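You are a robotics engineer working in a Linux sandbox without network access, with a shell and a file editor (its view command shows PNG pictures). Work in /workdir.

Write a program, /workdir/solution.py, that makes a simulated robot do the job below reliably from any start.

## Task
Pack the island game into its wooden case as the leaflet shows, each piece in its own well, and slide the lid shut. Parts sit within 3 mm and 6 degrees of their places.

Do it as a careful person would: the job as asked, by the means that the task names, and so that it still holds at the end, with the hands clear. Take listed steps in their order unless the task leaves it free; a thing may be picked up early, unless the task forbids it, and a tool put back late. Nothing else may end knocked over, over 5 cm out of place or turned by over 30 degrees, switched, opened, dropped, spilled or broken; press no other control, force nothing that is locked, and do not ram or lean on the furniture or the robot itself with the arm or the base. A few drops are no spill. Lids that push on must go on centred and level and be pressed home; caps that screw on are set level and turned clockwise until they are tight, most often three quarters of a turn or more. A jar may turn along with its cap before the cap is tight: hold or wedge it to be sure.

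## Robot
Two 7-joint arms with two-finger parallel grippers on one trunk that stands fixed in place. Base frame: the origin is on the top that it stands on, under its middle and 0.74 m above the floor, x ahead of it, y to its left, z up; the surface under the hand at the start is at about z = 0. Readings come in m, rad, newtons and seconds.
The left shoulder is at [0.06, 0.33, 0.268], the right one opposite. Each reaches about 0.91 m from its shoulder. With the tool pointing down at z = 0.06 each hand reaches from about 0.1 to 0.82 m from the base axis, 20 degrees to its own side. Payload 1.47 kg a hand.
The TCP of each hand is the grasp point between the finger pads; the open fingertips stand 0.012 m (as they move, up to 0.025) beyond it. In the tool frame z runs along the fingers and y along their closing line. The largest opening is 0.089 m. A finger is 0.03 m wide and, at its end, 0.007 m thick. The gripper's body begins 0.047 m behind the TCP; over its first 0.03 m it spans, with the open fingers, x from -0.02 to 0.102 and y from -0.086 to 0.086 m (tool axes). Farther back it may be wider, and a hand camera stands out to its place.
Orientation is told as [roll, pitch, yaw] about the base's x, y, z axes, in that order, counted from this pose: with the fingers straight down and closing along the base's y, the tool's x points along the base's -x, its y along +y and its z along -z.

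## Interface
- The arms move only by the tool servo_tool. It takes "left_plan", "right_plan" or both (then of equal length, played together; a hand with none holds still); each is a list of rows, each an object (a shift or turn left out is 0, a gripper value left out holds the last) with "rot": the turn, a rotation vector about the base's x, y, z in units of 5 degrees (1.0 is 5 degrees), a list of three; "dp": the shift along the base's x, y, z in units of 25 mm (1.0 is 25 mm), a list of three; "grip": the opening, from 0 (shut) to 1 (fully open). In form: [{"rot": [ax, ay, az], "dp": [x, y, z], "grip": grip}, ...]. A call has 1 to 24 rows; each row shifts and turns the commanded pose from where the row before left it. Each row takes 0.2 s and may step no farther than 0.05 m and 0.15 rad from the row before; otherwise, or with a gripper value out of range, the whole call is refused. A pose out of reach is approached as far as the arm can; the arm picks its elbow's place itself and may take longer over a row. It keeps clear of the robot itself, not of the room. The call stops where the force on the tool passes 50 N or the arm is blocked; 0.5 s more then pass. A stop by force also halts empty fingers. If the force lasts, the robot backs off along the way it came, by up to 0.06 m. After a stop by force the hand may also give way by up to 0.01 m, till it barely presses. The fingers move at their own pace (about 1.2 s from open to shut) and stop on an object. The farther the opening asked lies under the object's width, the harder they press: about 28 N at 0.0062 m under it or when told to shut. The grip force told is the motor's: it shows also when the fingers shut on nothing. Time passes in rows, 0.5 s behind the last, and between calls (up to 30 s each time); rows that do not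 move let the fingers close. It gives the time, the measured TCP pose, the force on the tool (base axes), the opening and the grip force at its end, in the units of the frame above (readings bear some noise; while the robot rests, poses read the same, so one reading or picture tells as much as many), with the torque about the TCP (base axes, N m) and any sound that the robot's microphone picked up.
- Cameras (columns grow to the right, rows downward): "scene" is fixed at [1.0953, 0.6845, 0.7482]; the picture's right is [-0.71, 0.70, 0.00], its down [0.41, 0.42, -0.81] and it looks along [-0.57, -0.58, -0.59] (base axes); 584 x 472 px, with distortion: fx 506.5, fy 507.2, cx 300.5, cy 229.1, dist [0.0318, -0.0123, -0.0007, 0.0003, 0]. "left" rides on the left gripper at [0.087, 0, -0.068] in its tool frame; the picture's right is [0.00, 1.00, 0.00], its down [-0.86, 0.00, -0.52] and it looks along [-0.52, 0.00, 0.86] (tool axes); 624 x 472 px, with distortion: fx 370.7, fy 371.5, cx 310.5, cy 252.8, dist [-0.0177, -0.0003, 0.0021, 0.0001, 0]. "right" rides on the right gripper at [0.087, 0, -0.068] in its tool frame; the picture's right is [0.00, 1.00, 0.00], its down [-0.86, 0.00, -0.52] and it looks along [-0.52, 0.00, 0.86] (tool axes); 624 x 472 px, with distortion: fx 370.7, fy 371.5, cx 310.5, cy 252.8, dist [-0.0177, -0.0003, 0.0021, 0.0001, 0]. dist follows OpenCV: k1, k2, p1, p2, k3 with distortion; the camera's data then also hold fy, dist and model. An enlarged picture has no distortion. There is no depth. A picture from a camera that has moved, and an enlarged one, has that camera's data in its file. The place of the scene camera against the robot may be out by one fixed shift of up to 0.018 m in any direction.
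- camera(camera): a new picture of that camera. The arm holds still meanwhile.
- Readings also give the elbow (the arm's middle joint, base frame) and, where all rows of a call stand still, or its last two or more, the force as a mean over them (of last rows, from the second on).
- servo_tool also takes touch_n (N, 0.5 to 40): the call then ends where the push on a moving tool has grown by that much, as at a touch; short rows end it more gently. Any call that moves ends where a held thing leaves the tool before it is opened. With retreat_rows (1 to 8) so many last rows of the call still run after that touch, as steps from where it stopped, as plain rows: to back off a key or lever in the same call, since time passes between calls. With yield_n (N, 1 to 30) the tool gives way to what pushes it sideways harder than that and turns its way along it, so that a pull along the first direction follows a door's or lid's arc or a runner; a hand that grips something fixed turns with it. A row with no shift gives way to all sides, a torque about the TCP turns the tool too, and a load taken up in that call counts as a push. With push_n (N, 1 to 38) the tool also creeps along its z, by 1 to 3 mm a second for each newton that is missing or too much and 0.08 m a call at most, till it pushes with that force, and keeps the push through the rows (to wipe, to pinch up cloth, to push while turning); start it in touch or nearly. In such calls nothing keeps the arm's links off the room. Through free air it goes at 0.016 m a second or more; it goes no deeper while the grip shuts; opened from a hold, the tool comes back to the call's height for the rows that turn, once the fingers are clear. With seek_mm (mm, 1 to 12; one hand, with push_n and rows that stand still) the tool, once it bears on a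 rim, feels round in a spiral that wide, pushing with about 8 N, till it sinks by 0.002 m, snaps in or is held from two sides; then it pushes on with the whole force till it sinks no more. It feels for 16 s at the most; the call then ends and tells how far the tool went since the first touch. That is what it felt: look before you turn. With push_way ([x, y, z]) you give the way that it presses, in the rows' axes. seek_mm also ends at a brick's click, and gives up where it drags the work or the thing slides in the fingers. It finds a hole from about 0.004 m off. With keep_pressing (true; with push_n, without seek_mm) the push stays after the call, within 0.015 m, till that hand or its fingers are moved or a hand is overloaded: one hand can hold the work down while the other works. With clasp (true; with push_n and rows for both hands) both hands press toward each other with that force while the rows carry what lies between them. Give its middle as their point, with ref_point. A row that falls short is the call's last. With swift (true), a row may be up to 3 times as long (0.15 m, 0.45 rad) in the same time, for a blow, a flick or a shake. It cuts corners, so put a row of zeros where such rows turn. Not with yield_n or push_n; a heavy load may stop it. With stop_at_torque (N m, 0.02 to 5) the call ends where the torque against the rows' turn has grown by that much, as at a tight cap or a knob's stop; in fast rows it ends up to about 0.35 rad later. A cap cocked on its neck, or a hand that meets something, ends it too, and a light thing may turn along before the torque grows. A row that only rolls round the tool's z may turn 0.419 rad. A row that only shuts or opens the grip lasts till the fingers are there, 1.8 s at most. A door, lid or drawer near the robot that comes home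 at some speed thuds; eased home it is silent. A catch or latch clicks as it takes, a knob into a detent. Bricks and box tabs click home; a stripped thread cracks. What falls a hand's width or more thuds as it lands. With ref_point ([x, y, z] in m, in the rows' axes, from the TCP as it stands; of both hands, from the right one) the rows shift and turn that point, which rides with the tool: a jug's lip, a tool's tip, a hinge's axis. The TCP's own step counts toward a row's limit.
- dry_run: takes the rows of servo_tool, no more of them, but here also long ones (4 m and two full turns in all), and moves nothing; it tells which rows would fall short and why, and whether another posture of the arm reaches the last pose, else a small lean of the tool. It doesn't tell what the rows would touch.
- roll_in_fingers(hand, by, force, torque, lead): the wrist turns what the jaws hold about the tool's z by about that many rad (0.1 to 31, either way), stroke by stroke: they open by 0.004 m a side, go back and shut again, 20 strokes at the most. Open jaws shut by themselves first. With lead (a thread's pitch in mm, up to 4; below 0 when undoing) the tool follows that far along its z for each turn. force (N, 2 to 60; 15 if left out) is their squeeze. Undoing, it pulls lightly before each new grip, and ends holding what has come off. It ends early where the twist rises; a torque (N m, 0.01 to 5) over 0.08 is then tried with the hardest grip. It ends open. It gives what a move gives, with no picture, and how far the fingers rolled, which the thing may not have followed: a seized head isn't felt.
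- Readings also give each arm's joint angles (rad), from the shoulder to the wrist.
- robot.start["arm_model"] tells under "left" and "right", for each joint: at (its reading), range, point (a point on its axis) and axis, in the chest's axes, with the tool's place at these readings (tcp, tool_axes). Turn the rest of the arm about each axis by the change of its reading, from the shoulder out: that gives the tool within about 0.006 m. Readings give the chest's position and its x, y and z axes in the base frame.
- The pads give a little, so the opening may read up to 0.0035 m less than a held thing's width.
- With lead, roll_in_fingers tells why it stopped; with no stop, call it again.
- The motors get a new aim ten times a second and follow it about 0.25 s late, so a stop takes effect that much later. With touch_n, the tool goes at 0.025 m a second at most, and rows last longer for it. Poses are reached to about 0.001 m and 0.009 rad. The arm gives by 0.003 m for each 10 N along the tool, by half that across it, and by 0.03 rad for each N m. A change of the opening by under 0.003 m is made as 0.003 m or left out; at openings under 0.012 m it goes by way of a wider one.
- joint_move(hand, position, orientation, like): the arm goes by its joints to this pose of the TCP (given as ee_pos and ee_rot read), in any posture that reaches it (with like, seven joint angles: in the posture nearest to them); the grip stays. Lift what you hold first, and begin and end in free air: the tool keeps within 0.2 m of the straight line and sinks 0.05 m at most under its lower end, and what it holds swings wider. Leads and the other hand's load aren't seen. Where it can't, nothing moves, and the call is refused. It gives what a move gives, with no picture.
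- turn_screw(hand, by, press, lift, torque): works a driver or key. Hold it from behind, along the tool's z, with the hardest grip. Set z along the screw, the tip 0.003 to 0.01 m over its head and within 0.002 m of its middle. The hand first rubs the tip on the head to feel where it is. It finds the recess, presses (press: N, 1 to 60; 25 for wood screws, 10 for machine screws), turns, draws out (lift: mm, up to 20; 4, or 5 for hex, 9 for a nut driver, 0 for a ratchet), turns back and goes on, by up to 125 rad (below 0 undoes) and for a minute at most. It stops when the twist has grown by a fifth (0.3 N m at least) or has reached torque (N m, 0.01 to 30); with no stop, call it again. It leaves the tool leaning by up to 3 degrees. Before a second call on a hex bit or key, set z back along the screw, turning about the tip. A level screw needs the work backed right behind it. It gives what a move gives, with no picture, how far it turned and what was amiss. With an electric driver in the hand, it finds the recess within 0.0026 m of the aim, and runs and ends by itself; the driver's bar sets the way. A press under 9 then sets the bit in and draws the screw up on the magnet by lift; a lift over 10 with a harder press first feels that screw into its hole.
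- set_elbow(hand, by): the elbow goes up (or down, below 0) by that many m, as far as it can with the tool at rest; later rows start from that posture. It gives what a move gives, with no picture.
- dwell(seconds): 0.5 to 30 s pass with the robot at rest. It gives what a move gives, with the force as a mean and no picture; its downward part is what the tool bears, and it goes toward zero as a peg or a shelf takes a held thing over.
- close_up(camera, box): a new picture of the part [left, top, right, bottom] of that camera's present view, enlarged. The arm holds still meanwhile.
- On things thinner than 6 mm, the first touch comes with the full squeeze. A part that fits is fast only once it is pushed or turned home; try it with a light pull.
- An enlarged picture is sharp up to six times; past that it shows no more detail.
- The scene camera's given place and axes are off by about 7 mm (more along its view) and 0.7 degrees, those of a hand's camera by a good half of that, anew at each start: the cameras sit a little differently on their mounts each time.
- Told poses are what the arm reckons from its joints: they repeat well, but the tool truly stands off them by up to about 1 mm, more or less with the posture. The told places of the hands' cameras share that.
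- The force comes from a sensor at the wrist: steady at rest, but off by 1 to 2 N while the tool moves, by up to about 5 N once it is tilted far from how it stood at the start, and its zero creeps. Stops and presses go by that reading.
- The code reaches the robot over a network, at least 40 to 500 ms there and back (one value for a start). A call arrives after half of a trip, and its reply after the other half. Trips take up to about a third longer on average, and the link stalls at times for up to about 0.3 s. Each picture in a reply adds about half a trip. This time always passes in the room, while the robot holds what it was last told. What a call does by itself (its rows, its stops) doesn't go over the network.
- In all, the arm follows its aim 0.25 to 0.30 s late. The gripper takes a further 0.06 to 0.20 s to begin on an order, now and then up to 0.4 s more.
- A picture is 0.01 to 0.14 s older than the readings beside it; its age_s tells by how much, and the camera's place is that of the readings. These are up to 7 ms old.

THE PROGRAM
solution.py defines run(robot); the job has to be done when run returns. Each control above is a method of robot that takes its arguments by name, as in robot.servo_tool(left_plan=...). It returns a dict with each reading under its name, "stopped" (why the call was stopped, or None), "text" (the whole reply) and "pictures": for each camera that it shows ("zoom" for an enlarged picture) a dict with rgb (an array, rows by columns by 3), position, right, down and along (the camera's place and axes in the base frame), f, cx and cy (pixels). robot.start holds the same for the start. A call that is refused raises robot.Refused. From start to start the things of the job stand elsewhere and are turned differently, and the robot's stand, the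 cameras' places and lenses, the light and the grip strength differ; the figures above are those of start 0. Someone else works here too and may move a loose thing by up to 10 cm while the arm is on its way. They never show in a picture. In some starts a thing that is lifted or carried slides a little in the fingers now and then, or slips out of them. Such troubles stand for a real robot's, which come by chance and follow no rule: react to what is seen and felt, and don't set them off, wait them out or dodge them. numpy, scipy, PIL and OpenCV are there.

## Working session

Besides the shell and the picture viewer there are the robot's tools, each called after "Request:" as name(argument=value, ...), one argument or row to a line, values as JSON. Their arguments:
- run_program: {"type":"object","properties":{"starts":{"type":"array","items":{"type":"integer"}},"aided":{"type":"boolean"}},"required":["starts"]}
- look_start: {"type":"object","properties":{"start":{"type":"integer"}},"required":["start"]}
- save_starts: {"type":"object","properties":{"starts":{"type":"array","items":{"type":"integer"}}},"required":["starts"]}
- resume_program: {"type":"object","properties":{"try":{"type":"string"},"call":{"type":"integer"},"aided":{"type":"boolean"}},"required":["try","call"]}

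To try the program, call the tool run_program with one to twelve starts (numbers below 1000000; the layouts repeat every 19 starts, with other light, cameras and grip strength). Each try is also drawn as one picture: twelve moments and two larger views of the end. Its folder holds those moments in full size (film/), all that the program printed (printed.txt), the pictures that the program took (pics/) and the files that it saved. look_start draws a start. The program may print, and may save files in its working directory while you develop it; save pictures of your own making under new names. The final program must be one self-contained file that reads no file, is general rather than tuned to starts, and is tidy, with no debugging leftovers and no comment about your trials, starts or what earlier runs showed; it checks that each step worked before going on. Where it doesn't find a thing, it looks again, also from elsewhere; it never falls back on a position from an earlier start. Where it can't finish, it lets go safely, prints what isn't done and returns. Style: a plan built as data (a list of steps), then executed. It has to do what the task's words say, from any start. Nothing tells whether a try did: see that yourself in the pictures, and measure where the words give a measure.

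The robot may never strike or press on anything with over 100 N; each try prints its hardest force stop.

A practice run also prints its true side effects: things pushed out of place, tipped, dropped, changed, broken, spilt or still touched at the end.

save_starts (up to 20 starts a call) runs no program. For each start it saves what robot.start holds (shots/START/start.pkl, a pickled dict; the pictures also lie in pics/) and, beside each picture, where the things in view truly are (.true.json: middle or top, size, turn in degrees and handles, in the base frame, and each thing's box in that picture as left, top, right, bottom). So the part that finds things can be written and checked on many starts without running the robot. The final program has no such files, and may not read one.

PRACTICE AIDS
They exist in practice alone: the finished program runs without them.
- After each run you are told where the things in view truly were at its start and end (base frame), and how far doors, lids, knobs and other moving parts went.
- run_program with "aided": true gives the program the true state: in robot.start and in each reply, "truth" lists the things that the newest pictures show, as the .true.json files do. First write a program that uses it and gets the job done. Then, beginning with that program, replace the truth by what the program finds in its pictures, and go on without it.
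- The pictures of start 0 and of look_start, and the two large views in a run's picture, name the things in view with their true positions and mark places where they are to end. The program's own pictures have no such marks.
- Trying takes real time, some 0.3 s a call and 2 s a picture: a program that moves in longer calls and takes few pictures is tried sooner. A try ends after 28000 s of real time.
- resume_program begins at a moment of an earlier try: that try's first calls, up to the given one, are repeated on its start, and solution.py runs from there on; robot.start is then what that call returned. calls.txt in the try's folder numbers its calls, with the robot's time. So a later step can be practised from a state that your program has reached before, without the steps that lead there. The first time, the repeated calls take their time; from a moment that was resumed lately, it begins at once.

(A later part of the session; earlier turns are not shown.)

```bash
cd /workdir && sed -n 355,510p dev/p1_shapes.py; sed -n 1,140p dev/p2_vision.py
```

```text
    shape = cuboid((68, 18, 44), paint, 4.5, 1.7)
    shape.print = "cream"
    shape.twins.append(turn("z", 180))
    for side in (0, 180):
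        face = turn("z", side) @ turn("x", 90) @ shift(z=9)
        shape.decal(oblong(68, 12, 0, -16), "cream", face, edged=False)
    shape.marks["paint"][(shape.marks["at"][:, 2] < -10) & (abs(shape.marks["normal"][:, 1]) > 0.9)] = "cream"
    return shape


def die_shape():
    shape = cuboid((20, 20, 20), "white", 3.0, 1.6)
    shape.key, shape.print = "pip", "dark"
    shape.doubles = [turn("z", yaw) @ attitude for attitude in shape.attitudes for yaw in range(0, 360, 90)]
    two, four = [(-1, 1), (1, -1)], [(-1, 1), (1, -1), (-1, -1), (1, 1)]
    faces = [(turn("y", -90), [(0, 0)]), (turn("x", 180), two), (turn("x", 90), two + [(0, 0)]),
             (turn("x", -90), four), (np.eye(4), four + [(0, 0)]), (turn("y", 90), four + [(0, -1), (0, 1)])]
    for frame, pips in faces:
        for x, y in pips:
            shape.decal(oval(1.9, None, 5 * x, 5 * y, 6), "dark", frame @ shift(z=10), 5.0)
    return shape


def timer_shape():
    shape = Shape((75, 27.7, 24), "pink", 3.5)
    shape.twins = [turn("z", yaw) @ turn("x", roll) for yaw in (0, 180) for roll in range(0, 360, 60)]
    shape.attitudes.append(turn("y", 90))
    shape.pinch(turn("z", 90), 75, (-10, 10), (-10, 10))
    shape.pinch(turn("x", 90), 24, (30, 37), (-6, 6))
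    shape.pinch(np.eye(4), 22, (-14, 14), (0, 0))
    for side in (0, 180):
        frame = turn("z", side) @ turn("y", 90) @ turn("z", 90)
        cap = oval(13.86, sides=6)
        shape.loft([(cap, 29.4), (cap, 37.5)], ["walnut"], frame, 1.6)
        bulb = [(oval(r, sides=16), z) for r, z in ((1.5, 0.1), (8, 12.3), (8.5, 22), (8, 29.3))]
        shape.loft(bulb, ["pink"] * 3, frame)
        shape.screens += [Block((-6.5, -11.5, 31), (6.5, 11.5, 37), frame @ turn("z", a)) for a in (0, 60, 120)]
        shape.screens.append(Block((-5, -5, 13), (5, 5, 30), frame))
    shape.marks = shape.marks[abs(shape.marks["at"][:, 0]) > 1]
    return shape


def turned_shape(width, height, profile, paints, pitch):
    """A round thing through (radius, height) rings."""
    shape = Shape((width, width, height), paints[-1], pitch)
    shape.round, shape.twins = True, [turn("z", yaw) for yaw in range(0, 360, 15)]
    shape.attitudes.append(turn("y", 90))
    return shape.loft([(oval(radius), z - height / 2) for radius, z in profile], paints)


def lighthouse_shape():
    profile = [(9.7, 0), (9.6, 13.8), (8.6, 22.9), (7.8, 32.5), (8.9, 32.8), (0.6, 41.25)]
    shape = turned_shape(20, 41, profile, ["chalk", "red", "chalk", "red", "red"], 3.5)
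    shape.pinch(np.eye(4), 19.5, (0, 0), (-19, 12))
    shape.marks = shape.marks[~np.isin(shape.marks["at"][:, 2] + 20.5, (32.5, 41.25))]
    shape.screens = [Block((-6, -6, 12.2), (6, 6, 12.4), turn("z", yaw)) for yaw in (0, 30, 60)]
    return shape


def pot_shape():
    shape = turned_shape(30, 33, [(14.6, 0), (15, 31.4), (14.1, 32.5)], ["gold", "gold"], 4.0)
    shape.pinch(np.eye(4), 30, (0, 0), (-15, 15))
    shape.pinch(turn("x", 90), 33, (-10, 10), (-10, 10))
    shape.print = "dark"
    shape.doubles.append(turn("x", 180))
    seam = [((x, y, 7.3), (x / 15, y / 15, 0), 3.0, "dark") for x, y in oval(15)]
    shape.spots = np.r_[shape.spots, np.array(seam, Shape.SPOT)]
    return shape


# The lid's frame lies under its middle, with x towards the handle.
LID_THICKNESS, LID_NOSE = 4.0, shift(-115.5)
LID_HANDLE = Block((101.5, -60, LID_THICKNESS), (115.5, 60, 21))


def lid_shape():
    shape = Shape((231, 161, 21), "sky", 9.0)
    shape.solids = [Block((-115.5, -80.5, 0), (115.5, 80.5, LID_THICKNESS)), LID_HANDLE]
    shape.screens = [Block(LID_HANDLE.low + 1, LID_HANDLE.high - 1)]
    top = shift(z=LID_THICKNESS)
    shape.decal(oblong(230.2, 159.4), "pine", top, 0.3)
    shape.decal(oblong(189, 99.2, -7.0, 15.9), "sky", top)
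    shape.decal([(-86.8, 58.2), (-86.8, 23.8), (28, 41.7)], "beam", top)
    shape.decal(oval(40.2, 18, 32.7, -6.6), "cream", top)
    shape.decal(oval(32.3, 14, 32.7, -0.1), "grass", top, 2.0)
    marks = shape.marks
    shape.marks = marks[~((marks["paint"] == "cream") & (marks["at"][:, 1] > 3))]
    bar = oblong(*(LID_HANDLE.high - LID_HANDLE.low)[:2], (LID_HANDLE.low[0] + LID_HANDLE.high[0]) / 2)
    return shape.loft([(bar, LID_THICKNESS), (bar, LID_HANDLE.high[2])], ["walnut"], rounding=1.5)


def leaflet_shape():
    """Its frame lies under the middle of the card, which faces -y."""
    shape = Shape((416, 150, 266), "white", 22.0)
    card = shift(y=-73, z=9) @ turn("x", 60)
    shape.solids = [Block((-210, -8, -4), (210, 297, 0), card)]
    shape.decal(oblong(416, 297, 0, 148.5), "white", card)
    drawing = np.array([(-45, -21), (30.5, -37), (45, 4), (45, 19.5), (-31, 36.5), (-45, -10.5)])
    for middle in ((-148.5, 187), (-49, 187), (150, 187), (-148.5, 56.5), (50.5, 69)):
        shape.decal(drawing + middle, "print", card)
    shape.decal(oblong(90, 63.5, 150, 63), "print", card)
    for middle in ((57, 188), (-49, 55)):
        shape.decal(oblong(76, 54, *middle), "print", card, edged=False)
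    return shape


def tray_shape(bars=()):
    shape = Shape((290, 290, 17), "pine", 12.0)
    shape.solids = [Block((135, -145, 0), (145, 145, 17), turn("z", a)) for a in (0, 90, 180, 270)]
    shape.solids += [Block((-106, y - 6, 0), (25, y + 6, 17)) for y in bars]
    shape.floors = [Block((-145, -145, 0), (145, 145, 5))]
    return shape


SHAPES = {
    **{paint + " box": box_shape(paint) for paint in ("red", "blue", "green", "yellow")},
    **{paint + " deck": deck_shape(paint) for paint in ("teal", "orange")},
    **dict.fromkeys(("first die", "second die"), die_shape()),
    "left tray": tray_shape(bars=(-75, 86)), "right tray": tray_shape(),
    "sand timer": timer_shape(), "lighthouse": lighthouse_shape(), "coin pot": pot_shape(),
    "case": CaseShape(), "lid": lid_shape(), "leaflet": leaflet_shape(),
}


def finger_reach(gap):
    """How far the fingertips stand beyond the TCP; the fingers swing on 55 mm links."""
    return np.sqrt(55.0 ** 2 - (gap / 2 - 9.0) ** 2) - 30.0


def finger_blocks(gap):
    """The fingers and their links in the tool's frame."""
    tip, half = finger_reach(gap), gap / 2
    return [Block((-width, half + inner, tip - top), (width, half + outer, tip - bottom), turn("z", side))
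            for side in (0, 180)
            for width, inner, outer, bottom, top in ((16.8, 0.5, 7.5, -0.8, 41), (9, 5, 14, 7, 41),
                                                     (16, 3, 18, 39, 58), (16, 3, 48, 50, 90))]


@functools.lru_cache(maxsize=64)
def hand_points(gap):
    """Points on the fingers, the gripper's body, its camera and the wrist, in the tool's frame."""
    tip, half = finger_reach(gap), gap / 2
    finger = np.r_[grid(np.linspace(-16, 16, 7), (half, half + 7), tip - np.arange(0, 41, 5)),
                   grid((-9, 0, 9), [half + 13.3], tip - np.arange(7.5, 41, 4)),
                   grid((-15, 0, 15), [half + 16.5], tip - np.array([43, 47, 51])),
                   grid((-15, 15), [half / 2 + 40], [tip / 2 - 49]),
                   grid((-8, 8), [half / 2 + 52], [tip / 2 - 52]),
                   grid((-8, 8), [half / 2 + 64], (-47, -61, -72))]
    body = [(side * (15.5 - 0.16 * z), y, z) for side, y, z in grid((-1, 1), range(-51, 52, 17), range(-47, -160, -12))]
    plug = grid((-58, -44), range(-40, 41, 20), (-82, -95, -108, -121))
    camera = [(x, y, z) for y in (-15, 0, 15)
              for x, z in ((114, -86), (108, -73), (100, -62), (87, -69), (74, -78), (64, -98), (49, -108))]
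    return np.r_[finger, finger * [1, -1, 1], body, grid([0], range(-51, 52, 17), [-47]), plug, camera,
                 level(oval(55, sides=12), -170), level(oval(55, sides=12), -200)]
# -------------------------------------------------------------------- vision

Fit = namedtuple("Fit", "pose edges paint seen matches")
WORKSPACE = Block((100, -750, -10), (720, 750, 300))


def merit(fit):
    return (2 * fit.edges + fit.paint) / 3 * min(1.0, 0.6 + fit.seen)


def is_sure(fit):
    return merit(fit) > 0.5 and fit.edges > 0.48


def freedom(x=0.0, y=0.0, z=0.0, roll=0.0, pitch=0.0, yaw=0.0, frame=np.eye(4)):
    """The twists by which a guessed pose may be off, given along the axes of frame (mm, degrees)."""
    spread = np.r_[x, y, z, np.radians([roll, pitch, yaw])]
    return (np.kron(np.eye(2), frame[:3, :3]) * spread)[:, spread > 0]


def tones(rgb):
    """Two colour ratios that shading leaves nearly alone, and the brightness."""
    log = np.log(np.maximum(rgb, 0) + 6)
    return log[..., 0] - log[..., 1], log[..., 1] - log[..., 2], rgb.max(-1)


def likeness(paint, a, b, value):
    """How much, from 0 to 1, these tones look like the paint."""
    (a0, b0), (a1, b1), darkest, brightest = PAINTS[paint]
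    share = np.clip(((a - a0) * (a1 - a0) + (b - b0) * (b1 - b0)) / ((a1 - a0) ** 2 + (b1 - b0) ** 2), 0, 1)
    ideal_a, ideal_b = a0 + share * (a1 - a0), b0 + share * (b1 - b0)
    off = np.hypot(a - ideal_a, b - ideal_b) / (0.055 + 0.1 * np.hypot(ideal_a, ideal_b))
    return np.clip(1.7 - off, 0, 1) * np.clip(np.minimum(value - darkest, brightest - value) / 30 + 0.5, 0, 1)


class View:
    """One picture, free of distortion, with its camera and whatever blocks the sight."""

    def __init__(self, picture, mount=np.eye(4), blocks=(), gains=1.0):
        self.focal = np.array([picture["f"], picture.get("fy", picture["f"])])
        self.centre = np.array([picture["cx"], picture["cy"]]) - 0.5
        self.size = np.array(picture["rgb"].shape[1::-1])
        unclipped = 1 - (picture["rgb"] / 255) ** 6
        rgb = (picture["rgb"] * (1 + (gains - 1) * unclipped)).astype(np.float32)
        if picture.get("dist") is not None:
            lens = np.array([[self.focal[0], 0, self.centre[0]], [0, self.focal[1], self.centre[1]], [0, 0, 1]])
            maps = cv2.initUndistortRectifyMap(lens, np.array(picture["dist"], float), None, lens,
                                               tuple(map(int, self.size)), cv2.CV_32FC1)
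            rgb = cv2.remap(rgb, *maps, cv2.INTER_CUBIC, borderMode=cv2.BORDER_REPLICATE)
        self.rgb = cv2.GaussianBlur(rgb, (0, 0), 0.7)
        axes = Rotation.from_matrix(np.c_[picture["right"], picture["down"], picture["along"]]).as_matrix()
        self.told = rigid(axes, 1000 * np.array(picture["position"]))
        self.pose = self.told @ mount
        self.blocks = list(blocks)
        self.maps = {}

    @property
    def eye(self):
        return self.pose[:3, 3]

    def project(self, points, pose=None):
        local = apply(inverse(self.pose if pose is None else pose), points)
        return self.centre + self.focal * local[..., :2] / np.maximum(local[..., 2:], 1.0)

    def cast(self, pixels, z):
        """Where the rays through these pixels come down to height z."""
        rays = level((pixels - self.centre) / self.focal, 1.0) @ self.pose[:3, :3].T
        return self.eye + rays * ((z - self.eye[2]) / np.minimum(rays[:, 2], -1e-3))[:, None]

    def sees(self, points, blocks=(), margin=4):
        pixels = self.project(points)
        seen = ((pixels >= margin) & (pixels < self.size - margin - 1)).all(-1)
        for block in [*self.blocks, *blocks]:
            seen[seen] = ~block.hides(points[seen], self.eye)
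        return seen

    def sample(self, pixels):
        pixels = pixels.astype(np.float32)
        return cv2.remap(self.rgb, pixels[..., 0], pixels[..., 1], cv2.INTER_LINEAR, borderMode=cv2.BORDER_REPLICATE)

    def balance(self, case):
        """The gains that would take the colour cast out of this view, going by the grey insert of the case."""
        spots, _ = facing_spots(self, SHAPES["case"], case)
        points = apply(case, spots["at"][spots["paint"] == "grey"])
        a, b, _ = tones(np.median(self.sample(self.project(points[self.sees(points)])[None])[0], axis=0))
        return np.exp([0.015 - a, 0.0, b - 0.035])

    def map(self, paint):
        """The likeness of each pixel to the paint; dark goes by what is around it, and a pip is dark on white."""
        if paint in ("dark", "pip") and paint not in self.maps:
            width = int(8 * self.focal[0] / min(self.eye[2], 250)) | 1
            closed = cv2.morphologyEx(self.rgb, cv2.MORPH_CLOSE, np.ones((width, width), np.uint8))
            self.maps["dark"] = np.clip(6.3 - 7 * self.rgb.max(-1) / np.maximum(closed.max(-1), 1), 0, 1)
            self.maps["pip"] = self.maps["dark"] * likeness("white", *tones(closed))
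        elif paint not in self.maps:
            self.maps[paint] = likeness(paint, *tones(self.rgb))
        return self.maps[paint]

    def lookup(self, paints, pixels):
        """The likeness of the pixels (..., n, 2) to their n paints."""
        columns, rows = np.moveaxis(np.clip(np.rint(pixels), 0, self.size - 1).astype(int), -1, 0)
        found = np.zeros(rows.shape)
        for paint in np.unique(paints):
            chosen = paints == paint
            found[..., chosen] = self.map(paint)[rows[..., chosen], columns[..., chosen]]
        return found


def facing_spots(view, shape, pose):
    """The spots that the shape turns to the camera, and the areas that they show it.

    Orange that faces the light from above does not count, since it then looks like wood.
    """
    eye = apply(inverse(pose), view.eye)
    slant = (unit(eye - shape.spots["at"]) * shape.spots["normal"]).sum(1)
    glaring = (shape.spots["paint"] == "orange") & (shape.spots["normal"] @ pose[2, :3] > 0.8)
    chosen = (slant > 0.1) & ~shape.hides(shape.spots["at"], eye)
    return shape.spots[chosen], (shape.spots["area"] * slant * ~glaring)[chosen]


class Contour:
    """The marks of a posed shape that a view shows, and the picture across each of them."""

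    def __init__(self, view, shape, pose, blocks):
        eye = apply(inverse(pose), view.eye)
        marks = shape.marks
        sight = unit(eye - marks["at"])
        own, beyond = (sight * marks["normal"]).sum(1), (sight * marks["beyond"]).sum(1)
        shown = (own > 0) & ((beyond <= 0) | (marks["sharp"] & (own >= beyond)))
        marks, sight, outline = marks[shown], sight[shown], beyond[shown] <= 0
        ridge = marks["normal"] + marks["beyond"]
        graze = unit(np.cross(marks["along"], sight))
        bulge = np.where(outline[:, None], graze, unit(ridge))
        core = ridge / np.maximum(1 + (marks["normal"] * marks["beyond"]).sum(1), 0.1)[:, None]
        local = marks["at"] + marks["round"][:, None] * (bulge - core)
        open_to_view = ~shape.hides(local, eye)
        chosen = open_to_view & view.sees(apply(pose, local), blocks)
        self.view, self.possible = view, open_to_view.sum()
        self.local, self.paints, self.outline = local[chosen], marks["paint"][chosen], outline[chosen]
        self.weight = np.where(self.outline, 1.0, 0.4)
```

```bash
cd /workdir && cat dev/p3_arm.py dev/p4_hand.py dev/p5_world.py
```

```text
# ---------------------------------------------------------------- kinematics

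DOWN = turn("y", 180)
CAMERA_SLANT = 31.2
CAMERA = shift(87, 0, -68) @ turn("y", -CAMERA_SLANT) @ turn("z", 90)

# The arm, stretched upwards from its shoulder, as capsules: joint that carries it, ends, radius.
LINKS = [
    (1, (0, 0, 0), (0, 84, 0), 55), (1, (0, 84, 0), (0, 80, 115), 58), (1, (0, 80, 115), (0, 0, 125), 52),
    (2, (0, 0, 125), (5, 10, 210), 50), (2, (5, 10, 210), (52, 55, 293), 52), (3, (52, 0, 293), (-25, 0, 386), 55),
    (4, (-25, 0, 386), (-25, 0, 520), 50), (4, (-25, 0, 520), (-25, -40, 636), 58),
    (5, (-25, 0, 636), (-101, 0, 636), 55), (6, (-101, 0, 636), (-101, 0, 790), 55),
]


class Arm:
    """Where an arm's tool and links are for given joint angles, and the reverse."""

    def __init__(self, start, name):
        model = start["arm_model"][name]
        chest = rigid(np.array(start["chest axes"]).T, 1000 * np.array(start["chest position"]))
        self.reading, self.limits = np.array(model["at"]), np.array(model["range"])
        self.limits[3, 0], self.limits[4], self.limits[5, 0] = 0.55, (-2.4, 2.4), 0.1       # no straight joints
        self.points = apply(chest, 1000 * np.array(model["point"]))
        self.axes = unit(np.array(model["axis"]) @ chest[:3, :3].T)
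        self.tool = chest @ rigid(np.array(model["tool_axes"]).T, 1000 * np.array(model["tcp"]))
        self.shoulder, self.sense = self.points[0], np.sign(self.axes[0, 2])
        self.cross = np.cross(np.eye(3), self.axes[:, None])
        upright = self.frames(np.zeros(7))
        balls = [(joint, apply(inverse(upright[joint]), self.shoulder + centre), radius)
                 for joint, a, b, radius in LINKS for centre in np.linspace(a, b, 5)]
        self.carriers, self.centres, self.radii = map(np.array, zip(*balls))

    def frames(self, joints):
        angles = (joints - self.reading)[:, None, None]
        frames = np.tile(np.eye(4), (7, 1, 1))
        frames[:, :3, :3] += np.sin(angles) * self.cross + (1 - np.cos(angles)) * (self.cross @ self.cross)
        frames[:, :3, 3] = self.points - np.einsum("nij,nj->ni", frames[:, :3, :3], self.points)
        return np.array(list(itertools.accumulate(frames, np.matmul)))

    def layout(self, joints):
        """The tool's pose and the centres of the balls that make up the links."""
        frames = self.frames(joints)
        carriers = frames[self.carriers]
        return frames[6] @ self.tool, np.einsum("nij,nj->ni", carriers[:, :3, :3], self.centres) + carriers[:, :3, 3]

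    def solve(self, pose, swivel=0.0, margin=0.08):
        """Joint angles for the pose with the upper arm rolled by swivel, or None if they lack that margin."""
        x, y, z = apply(pose, (0, 0, -246)) - self.shoulder
        if np.linalg.norm((x, y, z)) > 730:
            return None
        azimuth, yaw = self.sense * np.arctan2(y, x), self.sense * np.arctan2(-pose[0, 1], pose[1, 1])
        joints = np.array([azimuth - swivel, 0.3, swivel, 1.9, 0, 1.0, azimuth - yaw - np.pi])
        free = [0, 1, 3, 4, 5, 6]
        for _ in range(25):
            frames = self.frames(joints)
            tool = frames[6] @ self.tool
            error = twist_to(tool, pose) * [1, 1, 1, 300, 300, 300]
            if np.linalg.norm(error) < 0.5:
                joints[6] = wrap(joints[6], 2 * np.pi)
                return joints if ((joints - self.limits.T) * [[1], [-1]]).min() > margin else None
            axes = np.einsum("nij,nj->ni", frames[:, :3, :3], self.axes)
            points = np.einsum("nij,nj->ni", frames[:, :3, :3], self.points) + frames[:, :3, 3]
            jacobian = np.c_[np.cross(axes, tool[:3, 3] - points), 300 * axes][free]
            change = np.linalg.solve(jacobian @ jacobian.T + 40 * np.eye(6), jacobian @ error)
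            joints[free] += change * min(1, 0.5 / abs(change).max())
        return None


# --------------------------------------------------------------------- hands

OPEN = 89.0


class Trouble(Exception):
    """Something went wrong that another attempt may put right."""


class Hand:
    """One arm with its gripper and camera; readings is shared and always holds the robot's last reply."""

    def __init__(self, robot, name, readings):
        self.robot, self.name, self.readings = robot, name, readings
        self.arm = Arm(robot.start, name)
        self.side = np.sign(self.arm.shoulder[1])
        self.parking = shift(480, 450 * self.side, 260) @ turn("z", 180) @ DOWN
        self.mount, self.gains = np.eye(4), np.ones(3)
        self.offsets = [0.0]            # where along the tool's y the camera has seen the middle of held things
        self.aim = self.pose
        self.load = None

    @property
    def pose(self):
        rotation = Rotation.from_euler("xyz", self.readings[self.name + "_ee_rot"]).as_matrix()
        return rigid(rotation, 1000 * np.array(self.readings[self.name + "_ee_pos"])) @ DOWN

    @property
    def gap(self):
        return 1000 * self.readings[self.name + "_finger_gap"]

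    @property
    def joints(self):
        return np.array(self.readings[self.name + "_joint angles"])

    def fingers(self):
        return [block.at(self.pose) for block in finger_blocks(self.gap)]

    def servo(self, rows, **options):
        """Play the rows; returns why they were cut short, if they were."""
        for first in range(0, len(rows), 24):
            self.readings.update(self.robot.servo_tool(**{self.name + "_plan": rows[first:first + 24]}, **options))
            if self.readings["stopped"]:
                break
        if self.readings["stopped"] or "push_n" in options or not near(self.pose, self.aim, 5, 2):
            self.aim = self.pose
        return self.readings["stopped"]

    def move(self, goal, step=25.0, **options):
        """Go straight to goal, by step a row."""
        twist, self.aim = twist_to(self.aim, goal), goal
        count = int(max(np.linalg.norm(twist[:3]) / step, np.linalg.norm(twist[3:]) / 0.1)) + 1
        row = {"dp": (twist[:3] / count / 25).tolist(), "rot": (np.degrees(twist[3:]) / count / 5).tolist()}
        return self.servo([row] * count, **options)

    def set_gap(self, gap):
        self.servo([{"grip": float(np.clip(gap / OPEN, 0, 1))}])

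    def jump(self, goal, joints):
        """Go to goal by the joints, in shorter legs if the robot refuses that; tells whether it got there."""
        orientation = Rotation.from_matrix((goal @ DOWN)[:3, :3]).as_euler("xyz")
        try:
            self.readings.update(self.robot.joint_move(hand=self.name, position=(goal[:3, 3] / 1000).tolist(),
                                                       orientation=orientation.tolist(), like=joints.tolist()))
            self.aim = goal if near(self.pose, goal, 5, 2) and not self.readings["stopped"] else self.pose
        except self.robot.Refused:
            if abs(joints - self.joints).max() > 0.9:
                halfway = (self.joints + joints) / 2
                above = goal[2, 3] - self.arm.layout(joints)[0][2, 3]
                return self.jump(shift(z=above / 2) @ self.arm.layout(halfway)[0], halfway) and self.jump(goal, joints)
            self.move(goal)
        return near(self.pose, goal, 6, 2) and not self.readings["stopped"]

    def view(self):
        picture = self.robot.camera(camera=self.name)["pictures"][self.name]
        return View(picture, self.mount, self.fingers(), self.gains)


def gaze(point, distance, yaw, slant):
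    """The tool's pose from which its camera looks at a point, slant degrees from straight down."""
    attitude = turn("z", yaw) @ turn("y", CAMERA_SLANT - slant) @ DOWN @ CAMERA
    return rigid(attitude[:3, :3], point) @ shift(z=-distance) @ inverse(CAMERA)


def tool_yaw(pose):
    return np.degrees(np.arctan2(-pose[0, 1], pose[1, 1]))
# ------------------------------------------------------------ world and grips

Grip = namedtuple("Grip", "pose width opening")         # pose: the tool in the thing's frame
Load = namedtuple("Load", "name pose width origin")     # pose: the thing in the tool's frame
RELEASE = 3.5                                           # how much wider than a piece the fingers open in the case
PLAYS = np.array([RELEASE, 8, 16])                      # the same on the way to it, as far as there is room
BIG_GRIPS = {
    "case": [Grip(turn("z", side) @ shift(0, 81, 28 + finger_reach(8)) @ turn("z", flip) @ DOWN, 8, 20)
             for side in (0, 180) for flip in (0, 180)],
    "lid": [Grip(shift(108.5, 0, LID_THICKNESS + above + finger_reach(14)) @ turn("z", 90) @ DOWN, 14, opening)
            for above, opening in ((2, 36), (2, 20), (6, 24), (10, 24))],
}


class World:
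    """Where the things were last seen; the packed pieces count as parts of the case."""

    def __init__(self):
        self.poses, self.shapes, self.packed = {}, dict(SHAPES), set()
        self.lost = {}                  # the last known poses of things that have to be searched for
        self.failed_grips = []

    @property
    def case(self):
        return self.poses["case"] if "case" in self.poses else self.lost["case"]

    def note_lost(self, name):
        if name in self.poses:
            self.lost[name] = self.poses.pop(name)

    def note_packed(self, name):
        self.packed.add(name)
        self.shapes["case"] = CaseShape(self.packed)
        del self.poses[name]

    def note_loose(self, name):
        self.packed.remove(name)
        self.shapes["case"] = CaseShape(self.packed)
        self.poses[name] = self.seat(name)

    def walls(self, *left_out):
        return [solid.at(pose) for name, pose in self.poses.items() if name not in left_out
                for solid in self.shapes[name].solids]

    def floors(self, *left_out, sunk=0.0):
        return [floor.at(shift(z=-sunk) @ pose) for name, pose in self.poses.items() if name not in left_out
                for floor in self.shapes[name].floors]

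    def pieces(self):
        """The room that each piece takes up, loose or packed."""
        poses = {**self.poses, **{name: self.seat(name) for name in self.packed}}
        return {name: SHAPES[name].solids[0].at(poses[name]) for name in WELLS if name in poses}

    def screens(self, name):
        return self.walls(name) + self.floors(name, sunk=1.0)

    def clearances(self, points, *left_out):
        """How far the points keep from the table and from each part of each thing."""
        solids = self.walls(*left_out) + self.floors(*left_out)
        return np.array([points[:, 2].min(), *(solid.distance(points).min() for solid in solids)])

    def crowding(self, tools, gap, name, wanted=3.0):
        """How badly the hand lacks the wanted clearance at each of these poses; infinite where it does not fit."""
        points = hand_points(gap) @ tools[:, :3, :3].transpose(0, 2, 1) + tools[:, None, :3, 3]
        low, high = points.min(0) - wanted, points.max(0) + wanted
        clearances = [points[..., 2].min(1)]
        for solid in self.walls(name) + self.floors(name):
            corners = solid.corners()
            close = ((low < corners.max(0)) & (high > corners.min(0))).all(1)
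            if close.any():
                clearances.append(solid.distance(points[:, close]).min(1))
        lack = np.maximum(wanted - np.array(clearances), 0)
        return np.where(lack.max(0) > wanted + 0.5, np.inf, (lack ** 2).sum(0))

    def hindrance(self, tools, gap, name):
        """The crowding at these parallel poses and on the way out of them, and more where a grip has failed."""
        costs = self.crowding(tools, gap, name)
        if lean(tools[0] @ DOWN) > 6:
            costs += self.crowding(shift(*20 * way_out(tools[0])) @ tools, gap, name)
        for failed in self.failed_grips:
            if near(tools[0], failed, 60, 20):
                costs += 3 * np.maximum(8 - np.linalg.norm(tools[:, :3, 3] - failed[:3, 3], axis=1), 0)
        return costs

    def free_spots(self, name):
        """The roomiest places on the floors of the trays, where a piece can be set down."""
        spots = []
        for tray in (tray for tray in ("right tray", "left tray") if tray in self.poses):
            places = apply(self.poses[tray], grid(range(-100, 101, 10), range(-100, 101, 10), [5]))
            room = np.min([wall.distance(places + 10 * UP) for wall in self.walls(name)], axis=0)
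            for _ in range(3):
                if room.max() > np.linalg.norm(SHAPES[name].size) / 2 + 5:
                    spots.append(places[room.argmax()])
                    room[np.linalg.norm(places - spots[-1], axis=1) < 70] = 0
        return spots

    def resting_poses(self, name, tilt):
        """Poses in which a piece can be set down with that tilt, turned so that it is easy to take it on from there."""
        shape, poses = SHAPES[name], []
        for attitude, yaw in itertools.product(shape.attitudes + shape.doubles[1:2] * shape.round, range(0, 360, 30)):
            pose = turn("z", yaw) @ attitude
            handy = tilt or any(abs(wrap(heading(pose @ twin) - heading(self.seat(name)))) < 95 for twin in shape.twins)
            if handy and abs(lean(pose) - tilt) < 1 and pose[0, 2] > -0.1:
                poses.append(shift(z=-shape.bottom(pose)) @ pose)
        return [shift(*spot) @ pose for spot in self.free_spots(name) for pose in poses]

    def neighbours(self, name):
        """The pieces, loose or packed, that lie within a finger's width of this one, nearest first."""
        points = apply(self.poses[name], SHAPES[name].marks["at"])
        gaps = {other: solid.distance(points).min() for other, solid in self.pieces().items() if other != name}
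        return sorted((other for other in gaps if gaps[other] < 20), key=gaps.get)

    def strokes(self, name):
        """A level shift that draws the top of a piece into the open, and poses of the closed fingers for it."""
        points, walls = apply(self.poses[name], SHAPES[name].spots["at"]), self.walls(name)
        top = points[points[:, 2] > points[:, 2].max() - 2].mean(0)
        ways, below = level(oval(20), 0), np.r_[top[:2], points[:, 2].mean()]
        room = [np.min([wall.distance(below + part * ways) for wall in walls], axis=0) for part in (0.3, 0.6, 1.0)]
        way = ways[np.sum(room, axis=0).argmax()]
        choices = grid(range(-90, 91, 15), (0, -15, 15), (0, -10, 10))
        tools = np.array([shift(*top) @ turn("z", 180 + swing) @ turn("x", tilt) @ DOWN @ shift(x, 0, -finger_reach(0))
                          for swing, tilt, x in choices])
        costs = abs(choices) @ [0.02, 0.2, 0.3]
        costs += self.crowding(tools, 0, name) + self.crowding(shift(*way) @ tools, 0, name)
        return way, [tools[number] for number in np.argsort(costs) if costs[number] < np.inf]

    def big_grips(self, name):
        """The grips on the case or the lid that there is room for, each with its cost."""
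        for grip in BIG_GRIPS[name]:
            tool = self.poses[name] @ grip.pose
            points = apply(tool, hand_points(grip.opening))
            cost = self.hindrance(tool[None], grip.opening, name)[0] + 2 * grip.pose[2, 3] - grip.opening / 5
            if cost < np.inf and all(piece.distance(points).min() > 1 for piece in self.pieces().values()):
                yield cost, grip

    def rest_height(self, name, pose):
        """The height of the thing's origin if it lay, turned as in pose, on what is under it."""
        if name not in WELLS:
            return 17.0 if name == "lid" else 0.0
        column = level(np.tile(pose[:2, 3], (40, 1)), 0) + np.arange(0.5, 40)[:, None] * UP
        ground = max([0, *(np.ceil(column[floor.distance(column) < 0, 2]).max(initial=0) for floor in self.floors())])
        return ground + pose[2, 3] - SHAPES[name].bottom(pose)

    def seat(self, name):
        """The pose of a piece that sits in its well."""
        return self.case @ seat_in_case(name)

    def is_seated(self, name, pose):
        seat, twins = self.seat(name), SHAPES[name].twins
        if SHAPES[name].round:
            return near(pose, seat, 2.5, 180) and lean(pose) < 5
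        return any(near(pose @ twin, seat, 2.5, 5) for twin in twins)

    def shows_seated(self, name, views):
        basis = freedom(0.6, 0.6, 3, 2, 2, 2)
        fit = refine(views, SHAPES[name], self.seat(name), basis, self.screens(name))
        return merit(fit) > 0.6 and self.is_seated(name, fit.pose)

    def lid_place(self, short, lift=0.6):
        """The pose of the lid in line with its grooves, short of shut by that much."""
        return self.case @ shift(3.5 + short, 0, LEDGE + lift)

    def lid_shortfall(self):
        """How far the lid has yet to slide; infinite if its nose is not in line with the grooves."""
        nose = inverse(self.lid_place(0) @ LID_NOSE) @ self.poses["lid"] @ LID_NOSE
        x, y, z = nose[:3, 3]
        return x if abs(y) < 6 and abs(z) < 7 and abs(heading(nose)) < 5 else np.inf

    def is_possible(self, name, pose):
        """Whether a piece could lie there: neither sunk into the table or the insert, nor in another piece's place."""
        points = apply(pose, SHAPES[name].marks["at"]) + 4 * UP
        sunk = in_insert(apply(inverse(self.case), points)).mean() > 0.12 or points[:, 2].min() < 0
        taken = any(solid.distance(pose[:3, 3]) < 0 for other, solid in self.pieces().items() if other != name)
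        return not taken and (not sunk or near(pose, self.seat(name), 3, 180))

    def is_in_sight(self, name, view):
        """Whether the view would show enough of a thing to tell if it is still there."""
        contour = Contour(view, self.shapes[name], self.poses[name], self.screens(name))
        return len(contour.pixels) > (0.35 if name in WELLS else 0.0) * contour.possible

    def detect(self, name, view, attitudes=None, region=WORKSPACE, slack=0.0):
        """Fits of a thing, best first: lying in any of the attitudes, or without them upright and not in the case."""
        shape = self.shapes[name]
        return detect(view, shape, attitudes or shape.attitudes[:1], lambda pose: self.rest_height(name, pose),
                      region, self.walls(name) if attitudes else self.screens(name), slack)

    def refit(self, name, views, pose, spread, flat):
        """Fit a thing that may be off from pose by spread, if flat only along the table."""
        angle = np.degrees(min(2 * spread / SHAPES[name].size.max(), 0.2))
        tilt = () if flat else (spread, angle, angle)
        return refine(views, self.shapes[name], pose, freedom(spread, spread, *tilt, yaw=angle), self.screens(name))

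    def track(self, name, views, spread=3.0):
        """Follow a thing near where it was last seen; returns the merit of the fit, or 0 if it is not there."""
        fit = self.refit(name, views, self.poses[name], spread, flat=name != "lid")
        if not is_sure(fit):
            return 0.0
        self.poses[name] = fit.pose
        return merit(fit)

    def locate(self, name, views, guess):
        """Work out from views from several sides how a thing lies near guess; tells whether it is there."""
        def worth(fit):
            return merit(fit) if name not in WELLS or self.is_possible(name, fit.pose) else 0.0

        shape, blocks, middle = SHAPES[name], self.screens(name), guess[:3, 3]
        guesses = [guess] + [fit.pose for view in views
                             for fit in self.detect(name, view, shape.attitudes, Block(middle - 35, middle + 35))[:2]]
        fits = [self.refit(name, views, pose, 4.0 if name in WELLS else 12.0, False) for pose in guesses]
        if name in WELLS and max(map(worth, fits)) < 0.8:
            fits += tumble(views, shape, middle, blocks)
        fit = max(fits, key=worth)
        pose = by_print(views, shape, fit.pose, blocks, shape.doubles)
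        fit = max(fit._replace(pose=pose), self.refit(name, views, pose, 2.0, False), key=worth)
        if worth(fit) < 0.6:
            return False
        pose = fit.pose
        if shape.round:
            pose = pose @ turn("z", np.degrees(np.arctan2(-pose[2, 0], pose[2, 1])))
        if name != "lid" and near(pose, levelled(pose), 1, 200 / shape.size.max()):
            pose = levelled(pose)
            if abs(pose[2, 3] - self.rest_height(name, pose)) < 2.5:
                pose[2, 3] = self.rest_height(name, pose)
        self.poses[name] = pose
        return True


def levelled(pose):
    """The pose with the axis that is nearest to the vertical set upright."""
    axis = pose[:3, abs(pose[2, :3]).argmax()]
    normal = np.cross(axis * np.sign(axis[2]), UP)
    return nudge(pose, np.r_[0, 0, 0, unit(normal) * np.arcsin(np.linalg.norm(normal))])


def way_out(tool):
    """The direction nearest to straight up that leads along the fingers' pads."""
    return unit(UP - tool[:3, 1] * tool[2, 1])


@functools.lru_cache(maxsize=None)
def piece_grips(shape):
    """For each direction from which a piece can be pinched: its width, tool poses in its frame and their costs."""
    grips, places = [], grid((0, -4.5, 4.5, -10, 10, -16, 16, -23, 23), np.arange(7, -30, -1.5))
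    for (frame, width, patch), tilt, flip in itertools.product(shape.pinches, range(0, 360, 15), (0, 180)):
        axes = turn("y", tilt) @ DOWN @ turn("z", flip)
        x, _, z = apply(inverse(axes), patch).T
        firm = [(offset, bite) for offset, bite in places
                for held in [(abs(x - offset) < 13.5) & (bite - 36 < z) & (z < bite - 2.5)]
                if held.any() and np.hypot(x[held].std(), z[held].std()) > 3.5]
        if firm:
            tools = [frame @ axes @ shift(offset, 0, bite - finger_reach(width)) for offset, bite in firm]
            grips.append((width, np.array(tools), np.array([(7 - bite + abs(offset)) / 2 for offset, bite in firm])))
    return grips


def choose_grip(world, name, goals, reachable):
    """The best grip that takes a piece from where it lies to one of the goals, and that goal; None if there is none.

    Of the piece's like poses, the one that the grip refers to is noted in the world.
    """
    starts, grips = [world.poses[name] @ twin for twin in SHAPES[name].twins], piece_grips(SHAPES[name])

    @functools.lru_cache(maxsize=None)
    def taking(way, start):
        """For each tool pose of that way, the cost of taking the piece and the best opening for it."""
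        width, tools, costs = grips[way]
        tools, openings = starts[start] @ tools, np.minimum(width + PLAYS, OPEN)
        tightest = costs + world.hindrance(tools, openings[0], name)
        if tightest.min() == np.inf or not reachable(tools[tightest.argmin()]):
            return costs + np.inf, None
        costs = np.array([tightest, *(costs + world.hindrance(tools, gap, name) for gap in openings[1:])])
        costs += (PLAYS.max() - PLAYS[:, None]) / 2
        return costs.min(0), openings[costs.argmin(0)]

    def approaches(poses, way):
        tools = [pose @ grips[way][1][0] for pose in poses]
        return [(number, tool_yaw(tool), lean(tool @ DOWN)) for number, tool in enumerate(tools) if tool[2, 2] < -0.4]

    trips = [apart(starts[0], goal)[0] for goal in goals]
    options = [((abs(wrap(yaw - 180)) + abs(wrap(yaw - first_yaw))) / 60 + (tilt + first_tilt) / 15 + trips[goal] / 100,
                way, start, goal) for way in range(len(grips))
               for (start, first_yaw, first_tilt), (goal, yaw, tilt)
               in itertools.product(approaches(starts, way), approaches(goals, way))]
    best, least, patience = None, np.inf, 60
    for awkwardness, way, start, goal in sorted(options):
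        patience -= best is not None
        if awkwardness > least or patience < -len(goals):
            break
        (width, tools, _), (costs, openings) = grips[way], taking(way, start)
        if awkwardness + costs.min() < least:
            costs = awkwardness + costs + world.hindrance(goals[goal] @ tools, width + RELEASE, name)
            choice = costs.argmin()
            if costs[choice] < least and reachable(goals[goal] @ tools[choice]):
                best, least = (starts[start], Grip(tools[choice], width, openings[choice]), goals[goal]), costs[choice]
    if best is None:
        return None
    world.poses[name] = best[0]
    return best[1:]
```

```bash
cd /workdir && sed -n 1,350p dev/p6_job.py
```

```text
# ----------------------------------------------------------------------- job

FREE = 76.0                                          # height above which the way is clear
MIDDLE = np.array([480.0, 0.0, 0.0])                 # where both hands reach well
SWIVELS = (0.0, -0.3, 0.3, -0.6, 0.6, -0.9, 0.9)
LIFTS = {"case": (10, 28, 45, 62), "lid": (72, 110, 150)}
LID_CLEAR, LID_ENTERED, LID_FED = 246, 226, 190      # how far the lid has yet to slide at these stages


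class Worker:
    """Both hands and what they know: getting about, looking, taking and putting down."""

    def __init__(self, robot):
        readings = dict(robot.start)
        self.hands = self.left, self.right = [Hand(robot, name, readings) for name in ("left", "right")]
        self.world = World()
        self.poses = self.world.poses

    # Getting about

    def other(self, hand):
        return self.left if hand is self.right else self.right

    def nearer_hand(self, point):
        return self.left if point[1] > 80 else self.right

    def room(self, hand, joints, other_joints):
        """How far the arm keeps from the leaflet and, less margins, from the other arm and the things below."""
        tool, balls = hand.arm.layout(joints)
        arm, other = hand.arm, self.other(hand).arm
        gaps = [(cdist(balls, other.layout(other_joints)[1]) - arm.radii[:, None] - other.radii).min() - 30,
                (balls[:, 2] - arm.radii)[arm.carriers < 6].min() - FREE]
        if "leaflet" in self.poses:
            card = SHAPES["leaflet"].solids[0].at(self.poses["leaflet"])
            gaps += [(card.distance(balls) - arm.radii).min(), card.distance(apply(tool, hand_points(OPEN))).min()]
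        return min(gaps)

    def posture(self, hand, poses, start=None):
        """Joint angles for the first pose that leave room at all the poses, or None.

        With start, also on the way from those angles.  Without, it is for a plan: the other arm
        counts as parked, and the margins are wider.
        """
        other = self.other(hand)
        other_joints = other.arm.solve(other.parking) if start is None else other.joints
        best, (most, margin) = None, (14.0, 0.2) if start is None else (5.0, 0.08)
        for swivel in SWIVELS:
            postures = [hand.arm.solve(pose, swivel, margin) for pose in poses]
            if all(joints is not None for joints in postures) and np.ptp(postures, axis=0).max() < 2:
                way = [] if start is None else np.linspace(start, postures[0], 9)[2:-1]
                room = min(self.room(hand, joints, other_joints) for joints in [*way, *postures])
                if room > most:
                    best, most = postures[0], room + 2
                if most > 35:
                    break
        return best

    def reaches(self, hand, tool):
        return self.posture(hand, [shift(z=80) @ tool, tool]) is not None

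    def lowest(self, hand, tool):
        """The height of the lowest point of the hand and its load, with the hand at tool."""
        points = [hand_points(round(hand.gap))]
        if hand.load:
            points += [solid.at(hand.load.pose).corners() for solid in SHAPES[hand.load.name].solids]
        return apply(tool, np.vstack(points))[:, 2].min()

    def raised(self, hand, tool, height=FREE):
        """The pose straight above tool at which the hand and its load are in free air."""
        return shift(z=max(0.0, height - self.lowest(hand, tool))) @ tool

    def travel(self, hand, goal, *ahead):
        """Go to goal without sagging on the way, in a posture that also suits the poses ahead."""
        joints = self.posture(hand, [goal, *ahead], hand.joints)
        if joints is None:
            raise Trouble(f"the {hand.name} hand has no clear way")
        heights = [self.lowest(hand, hand.arm.layout(on_way)[0]) for on_way in np.linspace(hand.joints, joints, 12)]
        sag = min(heights[0], heights[-1], FREE) - min(heights)
        hop = shift(z=sag if sag > 3 else 0)
        if sag > 3:
            hand.move(hop @ hand.aim)
        arrived = hand.jump(hop @ goal, joints)
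        self.check_load(hand)
        if not arrived:
            raise Trouble(f"the {hand.name} hand did not get where it should")
        if sag > 3:
            hand.move(goal)

    def rise(self, hand):
        goal = self.raised(hand, hand.pose)
        if not near(goal, hand.pose, 3, 1):
            hand.move(goal, step=18)
        self.check_load(hand)

    def park(self, hand):
        if not near(hand.pose, hand.parking, 10, 5):
            self.rise(hand)
            self.travel(hand, hand.parking)

    def engage(self, hand):
        """Make way for this hand."""
        if not self.other(hand).load:
            self.park(self.other(hand))
        self.rise(hand)

    # Looking

    def look(self, hand, point, distance, yaw=180, slant=20):
        """A view of the point from about that side, or from as near to it as the arm gets."""
        self.engage(hand)
        for swing, tip in sorted(grid((0, -20, 20, -45, 45), (0, -15, 15, -30)).tolist(), key=np.linalg.norm):
            goal = self.raised(hand, gaze(point, distance, yaw + swing, slant + tip), FREE + 15)
            if self.posture(hand, [goal], hand.joints) is not None:
                if not near(hand.pose, goal, 5, 2):
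                    self.travel(hand, goal)
                break
        if not hand.load and hand.gap < OPEN - 5:
            hand.set_gap(OPEN)
        return hand.view()

    def looker(self, point):
        """The hand to look at a point with: one that holds a piece, one that holds nothing big, or the nearer."""
        for hand in self.hands:
            if hand.load:
                return hand if hand.load.name in WELLS else self.other(hand)
        return self.nearer_hand(point)

    def vantages(self, last):
        """Wide views, first of the place where a thing was last seen, then of the whole table."""
        spots = [] if last is None else [last[:3, 3] * [1, 1, 0]]
        spots += sorted((MIDDLE + [0, y, 0] for y in (0, -320, 380)),
                        key=lambda spot: 0 if last is None else abs(spot[1] - last[1, 3]))
        for yaw, slant, distance in ((180, 12, 340), (110, 32, 380), (250, 32, 380)):
            for spot in spots:
                yield self.look(self.looker(spot), spot, distance, yaw, slant)

    def inspect(self, name, guess):
        """Look closely from three sides at what may be the thing, however it lies; tells whether it is."""
        point, distance, views = guess[:3, 3], 170 + SHAPES[name].size.max() / 2, []
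        for yaw in (90, 270, 180):
            eyes = {slant: (gaze(point, distance, yaw, slant) @ CAMERA)[:3, 3] for slant in (32, 22, 12, 2)}
            slant = next((slant for slant, eye in eyes.items() if name not in WELLS
                          or not any(wall.hides(point - 6 * UP, eye) for wall in self.world.walls(name))), 10)
            views.append(self.look(self.looker(point), point, distance, yaw, slant))
        return self.world.locate(name, views, guess)

    def find(self, name):
        """Search for a thing that is not where it was, from one place after another."""
        self.world.note_lost(name)
        rejected = [solid.pose for other, solid in self.world.pieces().items() if SHAPES[other] is SHAPES[name]]
        for number, view in enumerate(self.vantages(self.world.lost.get(name))):
            for fit in self.world.detect(name, view, SHAPES[name].attitudes)[:5]:
                if merit(fit) > 0.55 - 0.02 * number and not any(near(fit.pose, pose, 25, 180) for pose in rejected):
                    if self.inspect(name, fit.pose):
                        return
                    rejected.append(fit.pose)
        raise Trouble(f"the {name} is nowhere to be seen")

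    def spot(self, name, view, region=WORKSPACE, slack=0.0):
        """Note where the view shows the thing standing upright; tells whether it does."""
        for fit in self.world.detect(name, view, region=region, slack=slack)[:1]:
            if merit(fit) > 0.62 and fit.edges > 0.58:
                self.poses[name] = fit.pose
                self.read_print(name, view)
                return True
        return False

    def read_print(self, name, view):
        """Tell by its print which way a thing faces."""
        shape, pose = SHAPES[name], self.poses[name]
        doubles = [double for double in shape.doubles if lean(pose @ double @ inverse(pose)) < 20]
        self.poses[name] = by_print([view], shape, pose, self.world.screens(name), doubles)

    def follow(self, name, view):
        """Bring a thing's pose up to date; tells whether it had stayed in its place."""
        before = self.poses[name]
        if self.world.track(name, [view]):
            return near(before, self.poses[name], 6, 180 if SHAPES[name].round else 12)
        if name != "case" or not self.spot(name, view):
            self.find(name)
        return False

    def glance(self, name):
        """Look whether a thing is still in its place, and search for it if not; tells whether it was."""
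        if name not in self.poses:
            self.find(name)
            return False
        point = self.poses[name][:3, 3]
        distance, yaw, slant = (210, 200, 38) if name in WELLS else (280, 180, 20)
        view = self.look(self.looker(point), point, distance, yaw, slant)
        stayed = self.follow(name, view)
        if stayed and name in WELLS:
            self.read_print(name, view)
            neighbours = [other for other in WELLS if other != name and other in self.poses
                          and near(self.poses[other], self.poses[name], 125, 180)
                          and view.sees(self.poses[other][None, :3, 3], self.world.walls(other), 50)[0]]
            return self.world.track(name, [view]) > 0.66 and all(self.world.track(other, [view]) for other in neighbours)
        return stayed

    def examine(self, name):
        """Find out exactly how a thing lies."""
        if name not in self.poses or not self.inspect(name, self.poses[name]):
            self.find(name)

    def survey(self, side, names):
        """Find the tray on one side and the named things there."""
        hand, tray = getattr(self, side), side + " tray"
        missing = [tray, *names]
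        for distance, yaw, slant in ((430, 180, 10), (350, 180, 36), (380, 130, 36), (380, 230, 36)):
            middle = self.poses.get(tray, shift(MIDDLE[0], self.poses["case"][1, 3] + 320 * hand.side))[:3, 3]
            view = self.look(hand, middle, distance, yaw, slant)
            for name in [name for name in names if name in missing]:
                if (name in self.poses and self.world.track(name, [view]) > 0.6
                        or self.spot(name, view, slack=3.0 * (name == "lid"))):
                    missing.remove(name)
            if tray in missing:
                pose, clearness = find_tray(view, middle, self.world.walls(tray))
                if clearness > 0.68:
                    self.poses[tray] = pose
                    missing.remove(tray)
            if not missing:
                break
        for name in names:
            if name in missing:
                self.examine(name)
            elif name in WELLS and lean(self.poses[name]) < 1:
                self.poses[name][2, 3] = self.world.rest_height(name, self.poses[name])

    def take_stock(self, known):
        """See where the trays and the loose things are by now, other than the known one."""
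        loose = [name for name in [*WELLS, "lid"] if name in self.poses and name != known]
        for hand in self.hands:
            self.survey(hand.name, [name for name in loose if self.nearer_hand(self.poses[name][:3, 3]) is hand])

    # Taking and putting down

    def take(self, hand, name, grip):
        """Close the fingers on a thing, looking before each move whether it is still there."""
        self.engage(hand)
        tool = self.poses[name] @ grip.pose
        lead_in = shift(*20 * way_out(tool))
        self.travel(hand, self.raised(hand, lead_in @ tool, FREE + 12), tool)
        hand.set_gap(grip.opening)
        view = hand.view()
        if self.world.is_in_sight(name, view) and not self.follow(name, view):
            raise Trouble(f"the {name} has moved")
        tool = self.poses[name] @ grip.pose @ shift(y=-np.median(hand.offsets))
        hand.move(self.raised(hand, lead_in @ tool, FREE + 4))
        if hand.move(lead_in @ tool, touch_n=5) is None:
            hand.move(tool, touch_n=4)
        if not near(hand.pose, tool, 3.5, 2):
            self.world.failed_grips.append(tool)
            raise Trouble(f"something is in the way to the {name}")
        view = hand.view()
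        if self.world.is_in_sight(name, view) and not (self.world.track(name, [view], 1.5)
                                                       and near(hand.pose, self.poses[name] @ grip.pose, 4, 20)):
            self.world.failed_grips.append(tool)
            raise Trouble(f"the {name} is not between the fingers")
        hand.set_gap(grip.width - 6 if name in WELLS else 0)
        if not -4 < hand.gap - grip.width < 2.5:
            hand.set_gap(max(grip.opening, hand.gap + RELEASE))
            self.world.failed_grips.append(tool)
            raise Trouble(f"the fingers missed the {name}")
        self.world.failed_grips.clear()
        x, _, z = apply(inverse(hand.pose) @ self.poses[name] @ grip.pose, (0, 0, 0))
        hand.load = Load(name, shift(x, np.median(hand.offsets), z) @ inverse(grip.pose), hand.gap, self.poses[name])

    def check_load(self, hand):
        """Note where the held thing is, or that it is no longer held."""
        if hand.load:
            name, pose, width, _ = hand.load
            self.poses[name] = hand.pose @ pose
            if hand.gap < width - 3:
                hand.load = None
                self.world.note_lost(name)
                raise Trouble(f"the {name} slipped out of the fingers")

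    def measure_load(self, hand, view):
        """See how the held thing sits between the fingers, where it may have slid and turned."""
        def fit_from(pose, *spreads):
            return refine([view], SHAPES[name], pose, freedom(*spreads, frame=tool), self.world.screens(name))

        self.check_load(hand)
        name, tool = hand.load.name, hand.pose
        steady, slid = fit_from(self.poses[name], 0.7, 0.3), fit_from(self.poses[name], 3, 0.3, 4, 0, 8)
        if max(steady.edges, slid.edges) < 0.85:
            starts = [nudge(self.poses[name], np.r_[-drop * way_out(tool), np.radians(pitch) * tool[:3, 1]])
                      for drop, pitch in grid(range(0, 22, 3), (0, -7, 7, -14, 14))]
            slid = max(slid, *(fit_from(pose, 2, 0.3, 2, 0, 4) for pose in starts), key=merit)
            slid = max(slid, fit_from(slid.pose, 2, 0.3, 2, 0, 4), key=merit)
        aside = np.linalg.norm(np.cross((slid.pose - steady.pose)[:3, 3], unit(steady.pose[:3, 3] - view.eye)))
        moved = slid.edges > steady.edges + 0.12 and (aside > 1 or not near(slid.pose, steady.pose, 3, 3))
        fit = slid if moved or name not in WELLS else steady
        hand.load = hand.load._replace(pose=inverse(tool) @ fit.pose)
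        self.poses[name] = fit.pose
        if name in WELLS and fit.edges > 0.8:
            hand.offsets.append(hand.load.pose[1, 3])

    def release(self, hand, by):
        self.check_load(hand)
        hand.set_gap(hand.gap + by)
        hand.load = None

    def put_down(self, hand, goal):
        """Lower the held thing from free air onto its goal and let go of it."""
        name, tool = hand.load.name, goal @ inverse(hand.load.pose)
        hand.move(shift(z=5) @ tool, touch_n=4)
        if near(hand.pose, tool, 7, 3):
            hand.move(shift(z=-2) @ tool, step=1.5, touch_n=3)
        roomy = self.world.crowding(hand.pose[None], round(hand.gap + 10), name)[0] < np.inf
        self.release(hand, 10 if roomy else RELEASE)
        self.poses[name] = goal
        self.rise(hand)

    def abandon(self, hand):
        """Lower the held thing onto whatever lies under it and let go of it."""
        hand.move(shift(z=-self.lowest(hand, hand.pose) - 2) @ hand.pose, step=3, touch_n=3)
        self.release(hand, 10)
        self.rise(hand)

    def swing(self, hand, name, hold, goal):
        """Poses that lift a big thing, take it over goal and turn it there; None if the hand has no such way."""
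        start = self.poses[name]
        outline = np.vstack([solid.frame() for solid in SHAPES[name].solids])
        short = wrap(heading(goal) - heading(start))
        for angle, lift in itertools.product((short, short - np.copysign(360, short)), LIFTS[name]):
            places = [(spot, 0) for spot in np.linspace(start[:2, 3], goal[:2, 3], 3)]
            places += [(goal[:2, 3], part) for part in np.linspace(0, angle, int(abs(angle) / 25) + 2)[1:]]
            poses = [shift(*spot, lift) @ turn("z", heading(start) + part) for spot, part in places]
            tools = [pose @ inverse(hold) for pose in [start, *poses, goal]]
            if (all(self.world.clearances(apply(pose, outline), name)[1:].min() > 8 for pose in poses[1:])
                    and all(self.posture(hand, pair) is not None for pair in zip(tools, tools[1:]))):
                return poses
        return None

    def carry(self, name, hands, goal):
        """Take a big thing by the handiest grip and bring it over goal; returns the hand that holds it."""
        for hand in hands:
            plans = []
            for cost, grip in self.world.big_grips(name):
                poses = self.swing(hand, name, inverse(grip.pose), goal)
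                if poses:
                    stretch = max(np.linalg.norm((pose @ grip.pose)[:2, 3] - hand.arm.shoulder[:2]) for pose in poses)
                    plans.append((stretch + 30 * len(poses) + 10 * cost, grip))
            if plans:
                self.take(hand, name, min(plans, key=lambda plan: plan[0])[1])
                self.bring(hand, goal)
                return hand
        raise Trouble(f"there is no way to carry the {name}")
```

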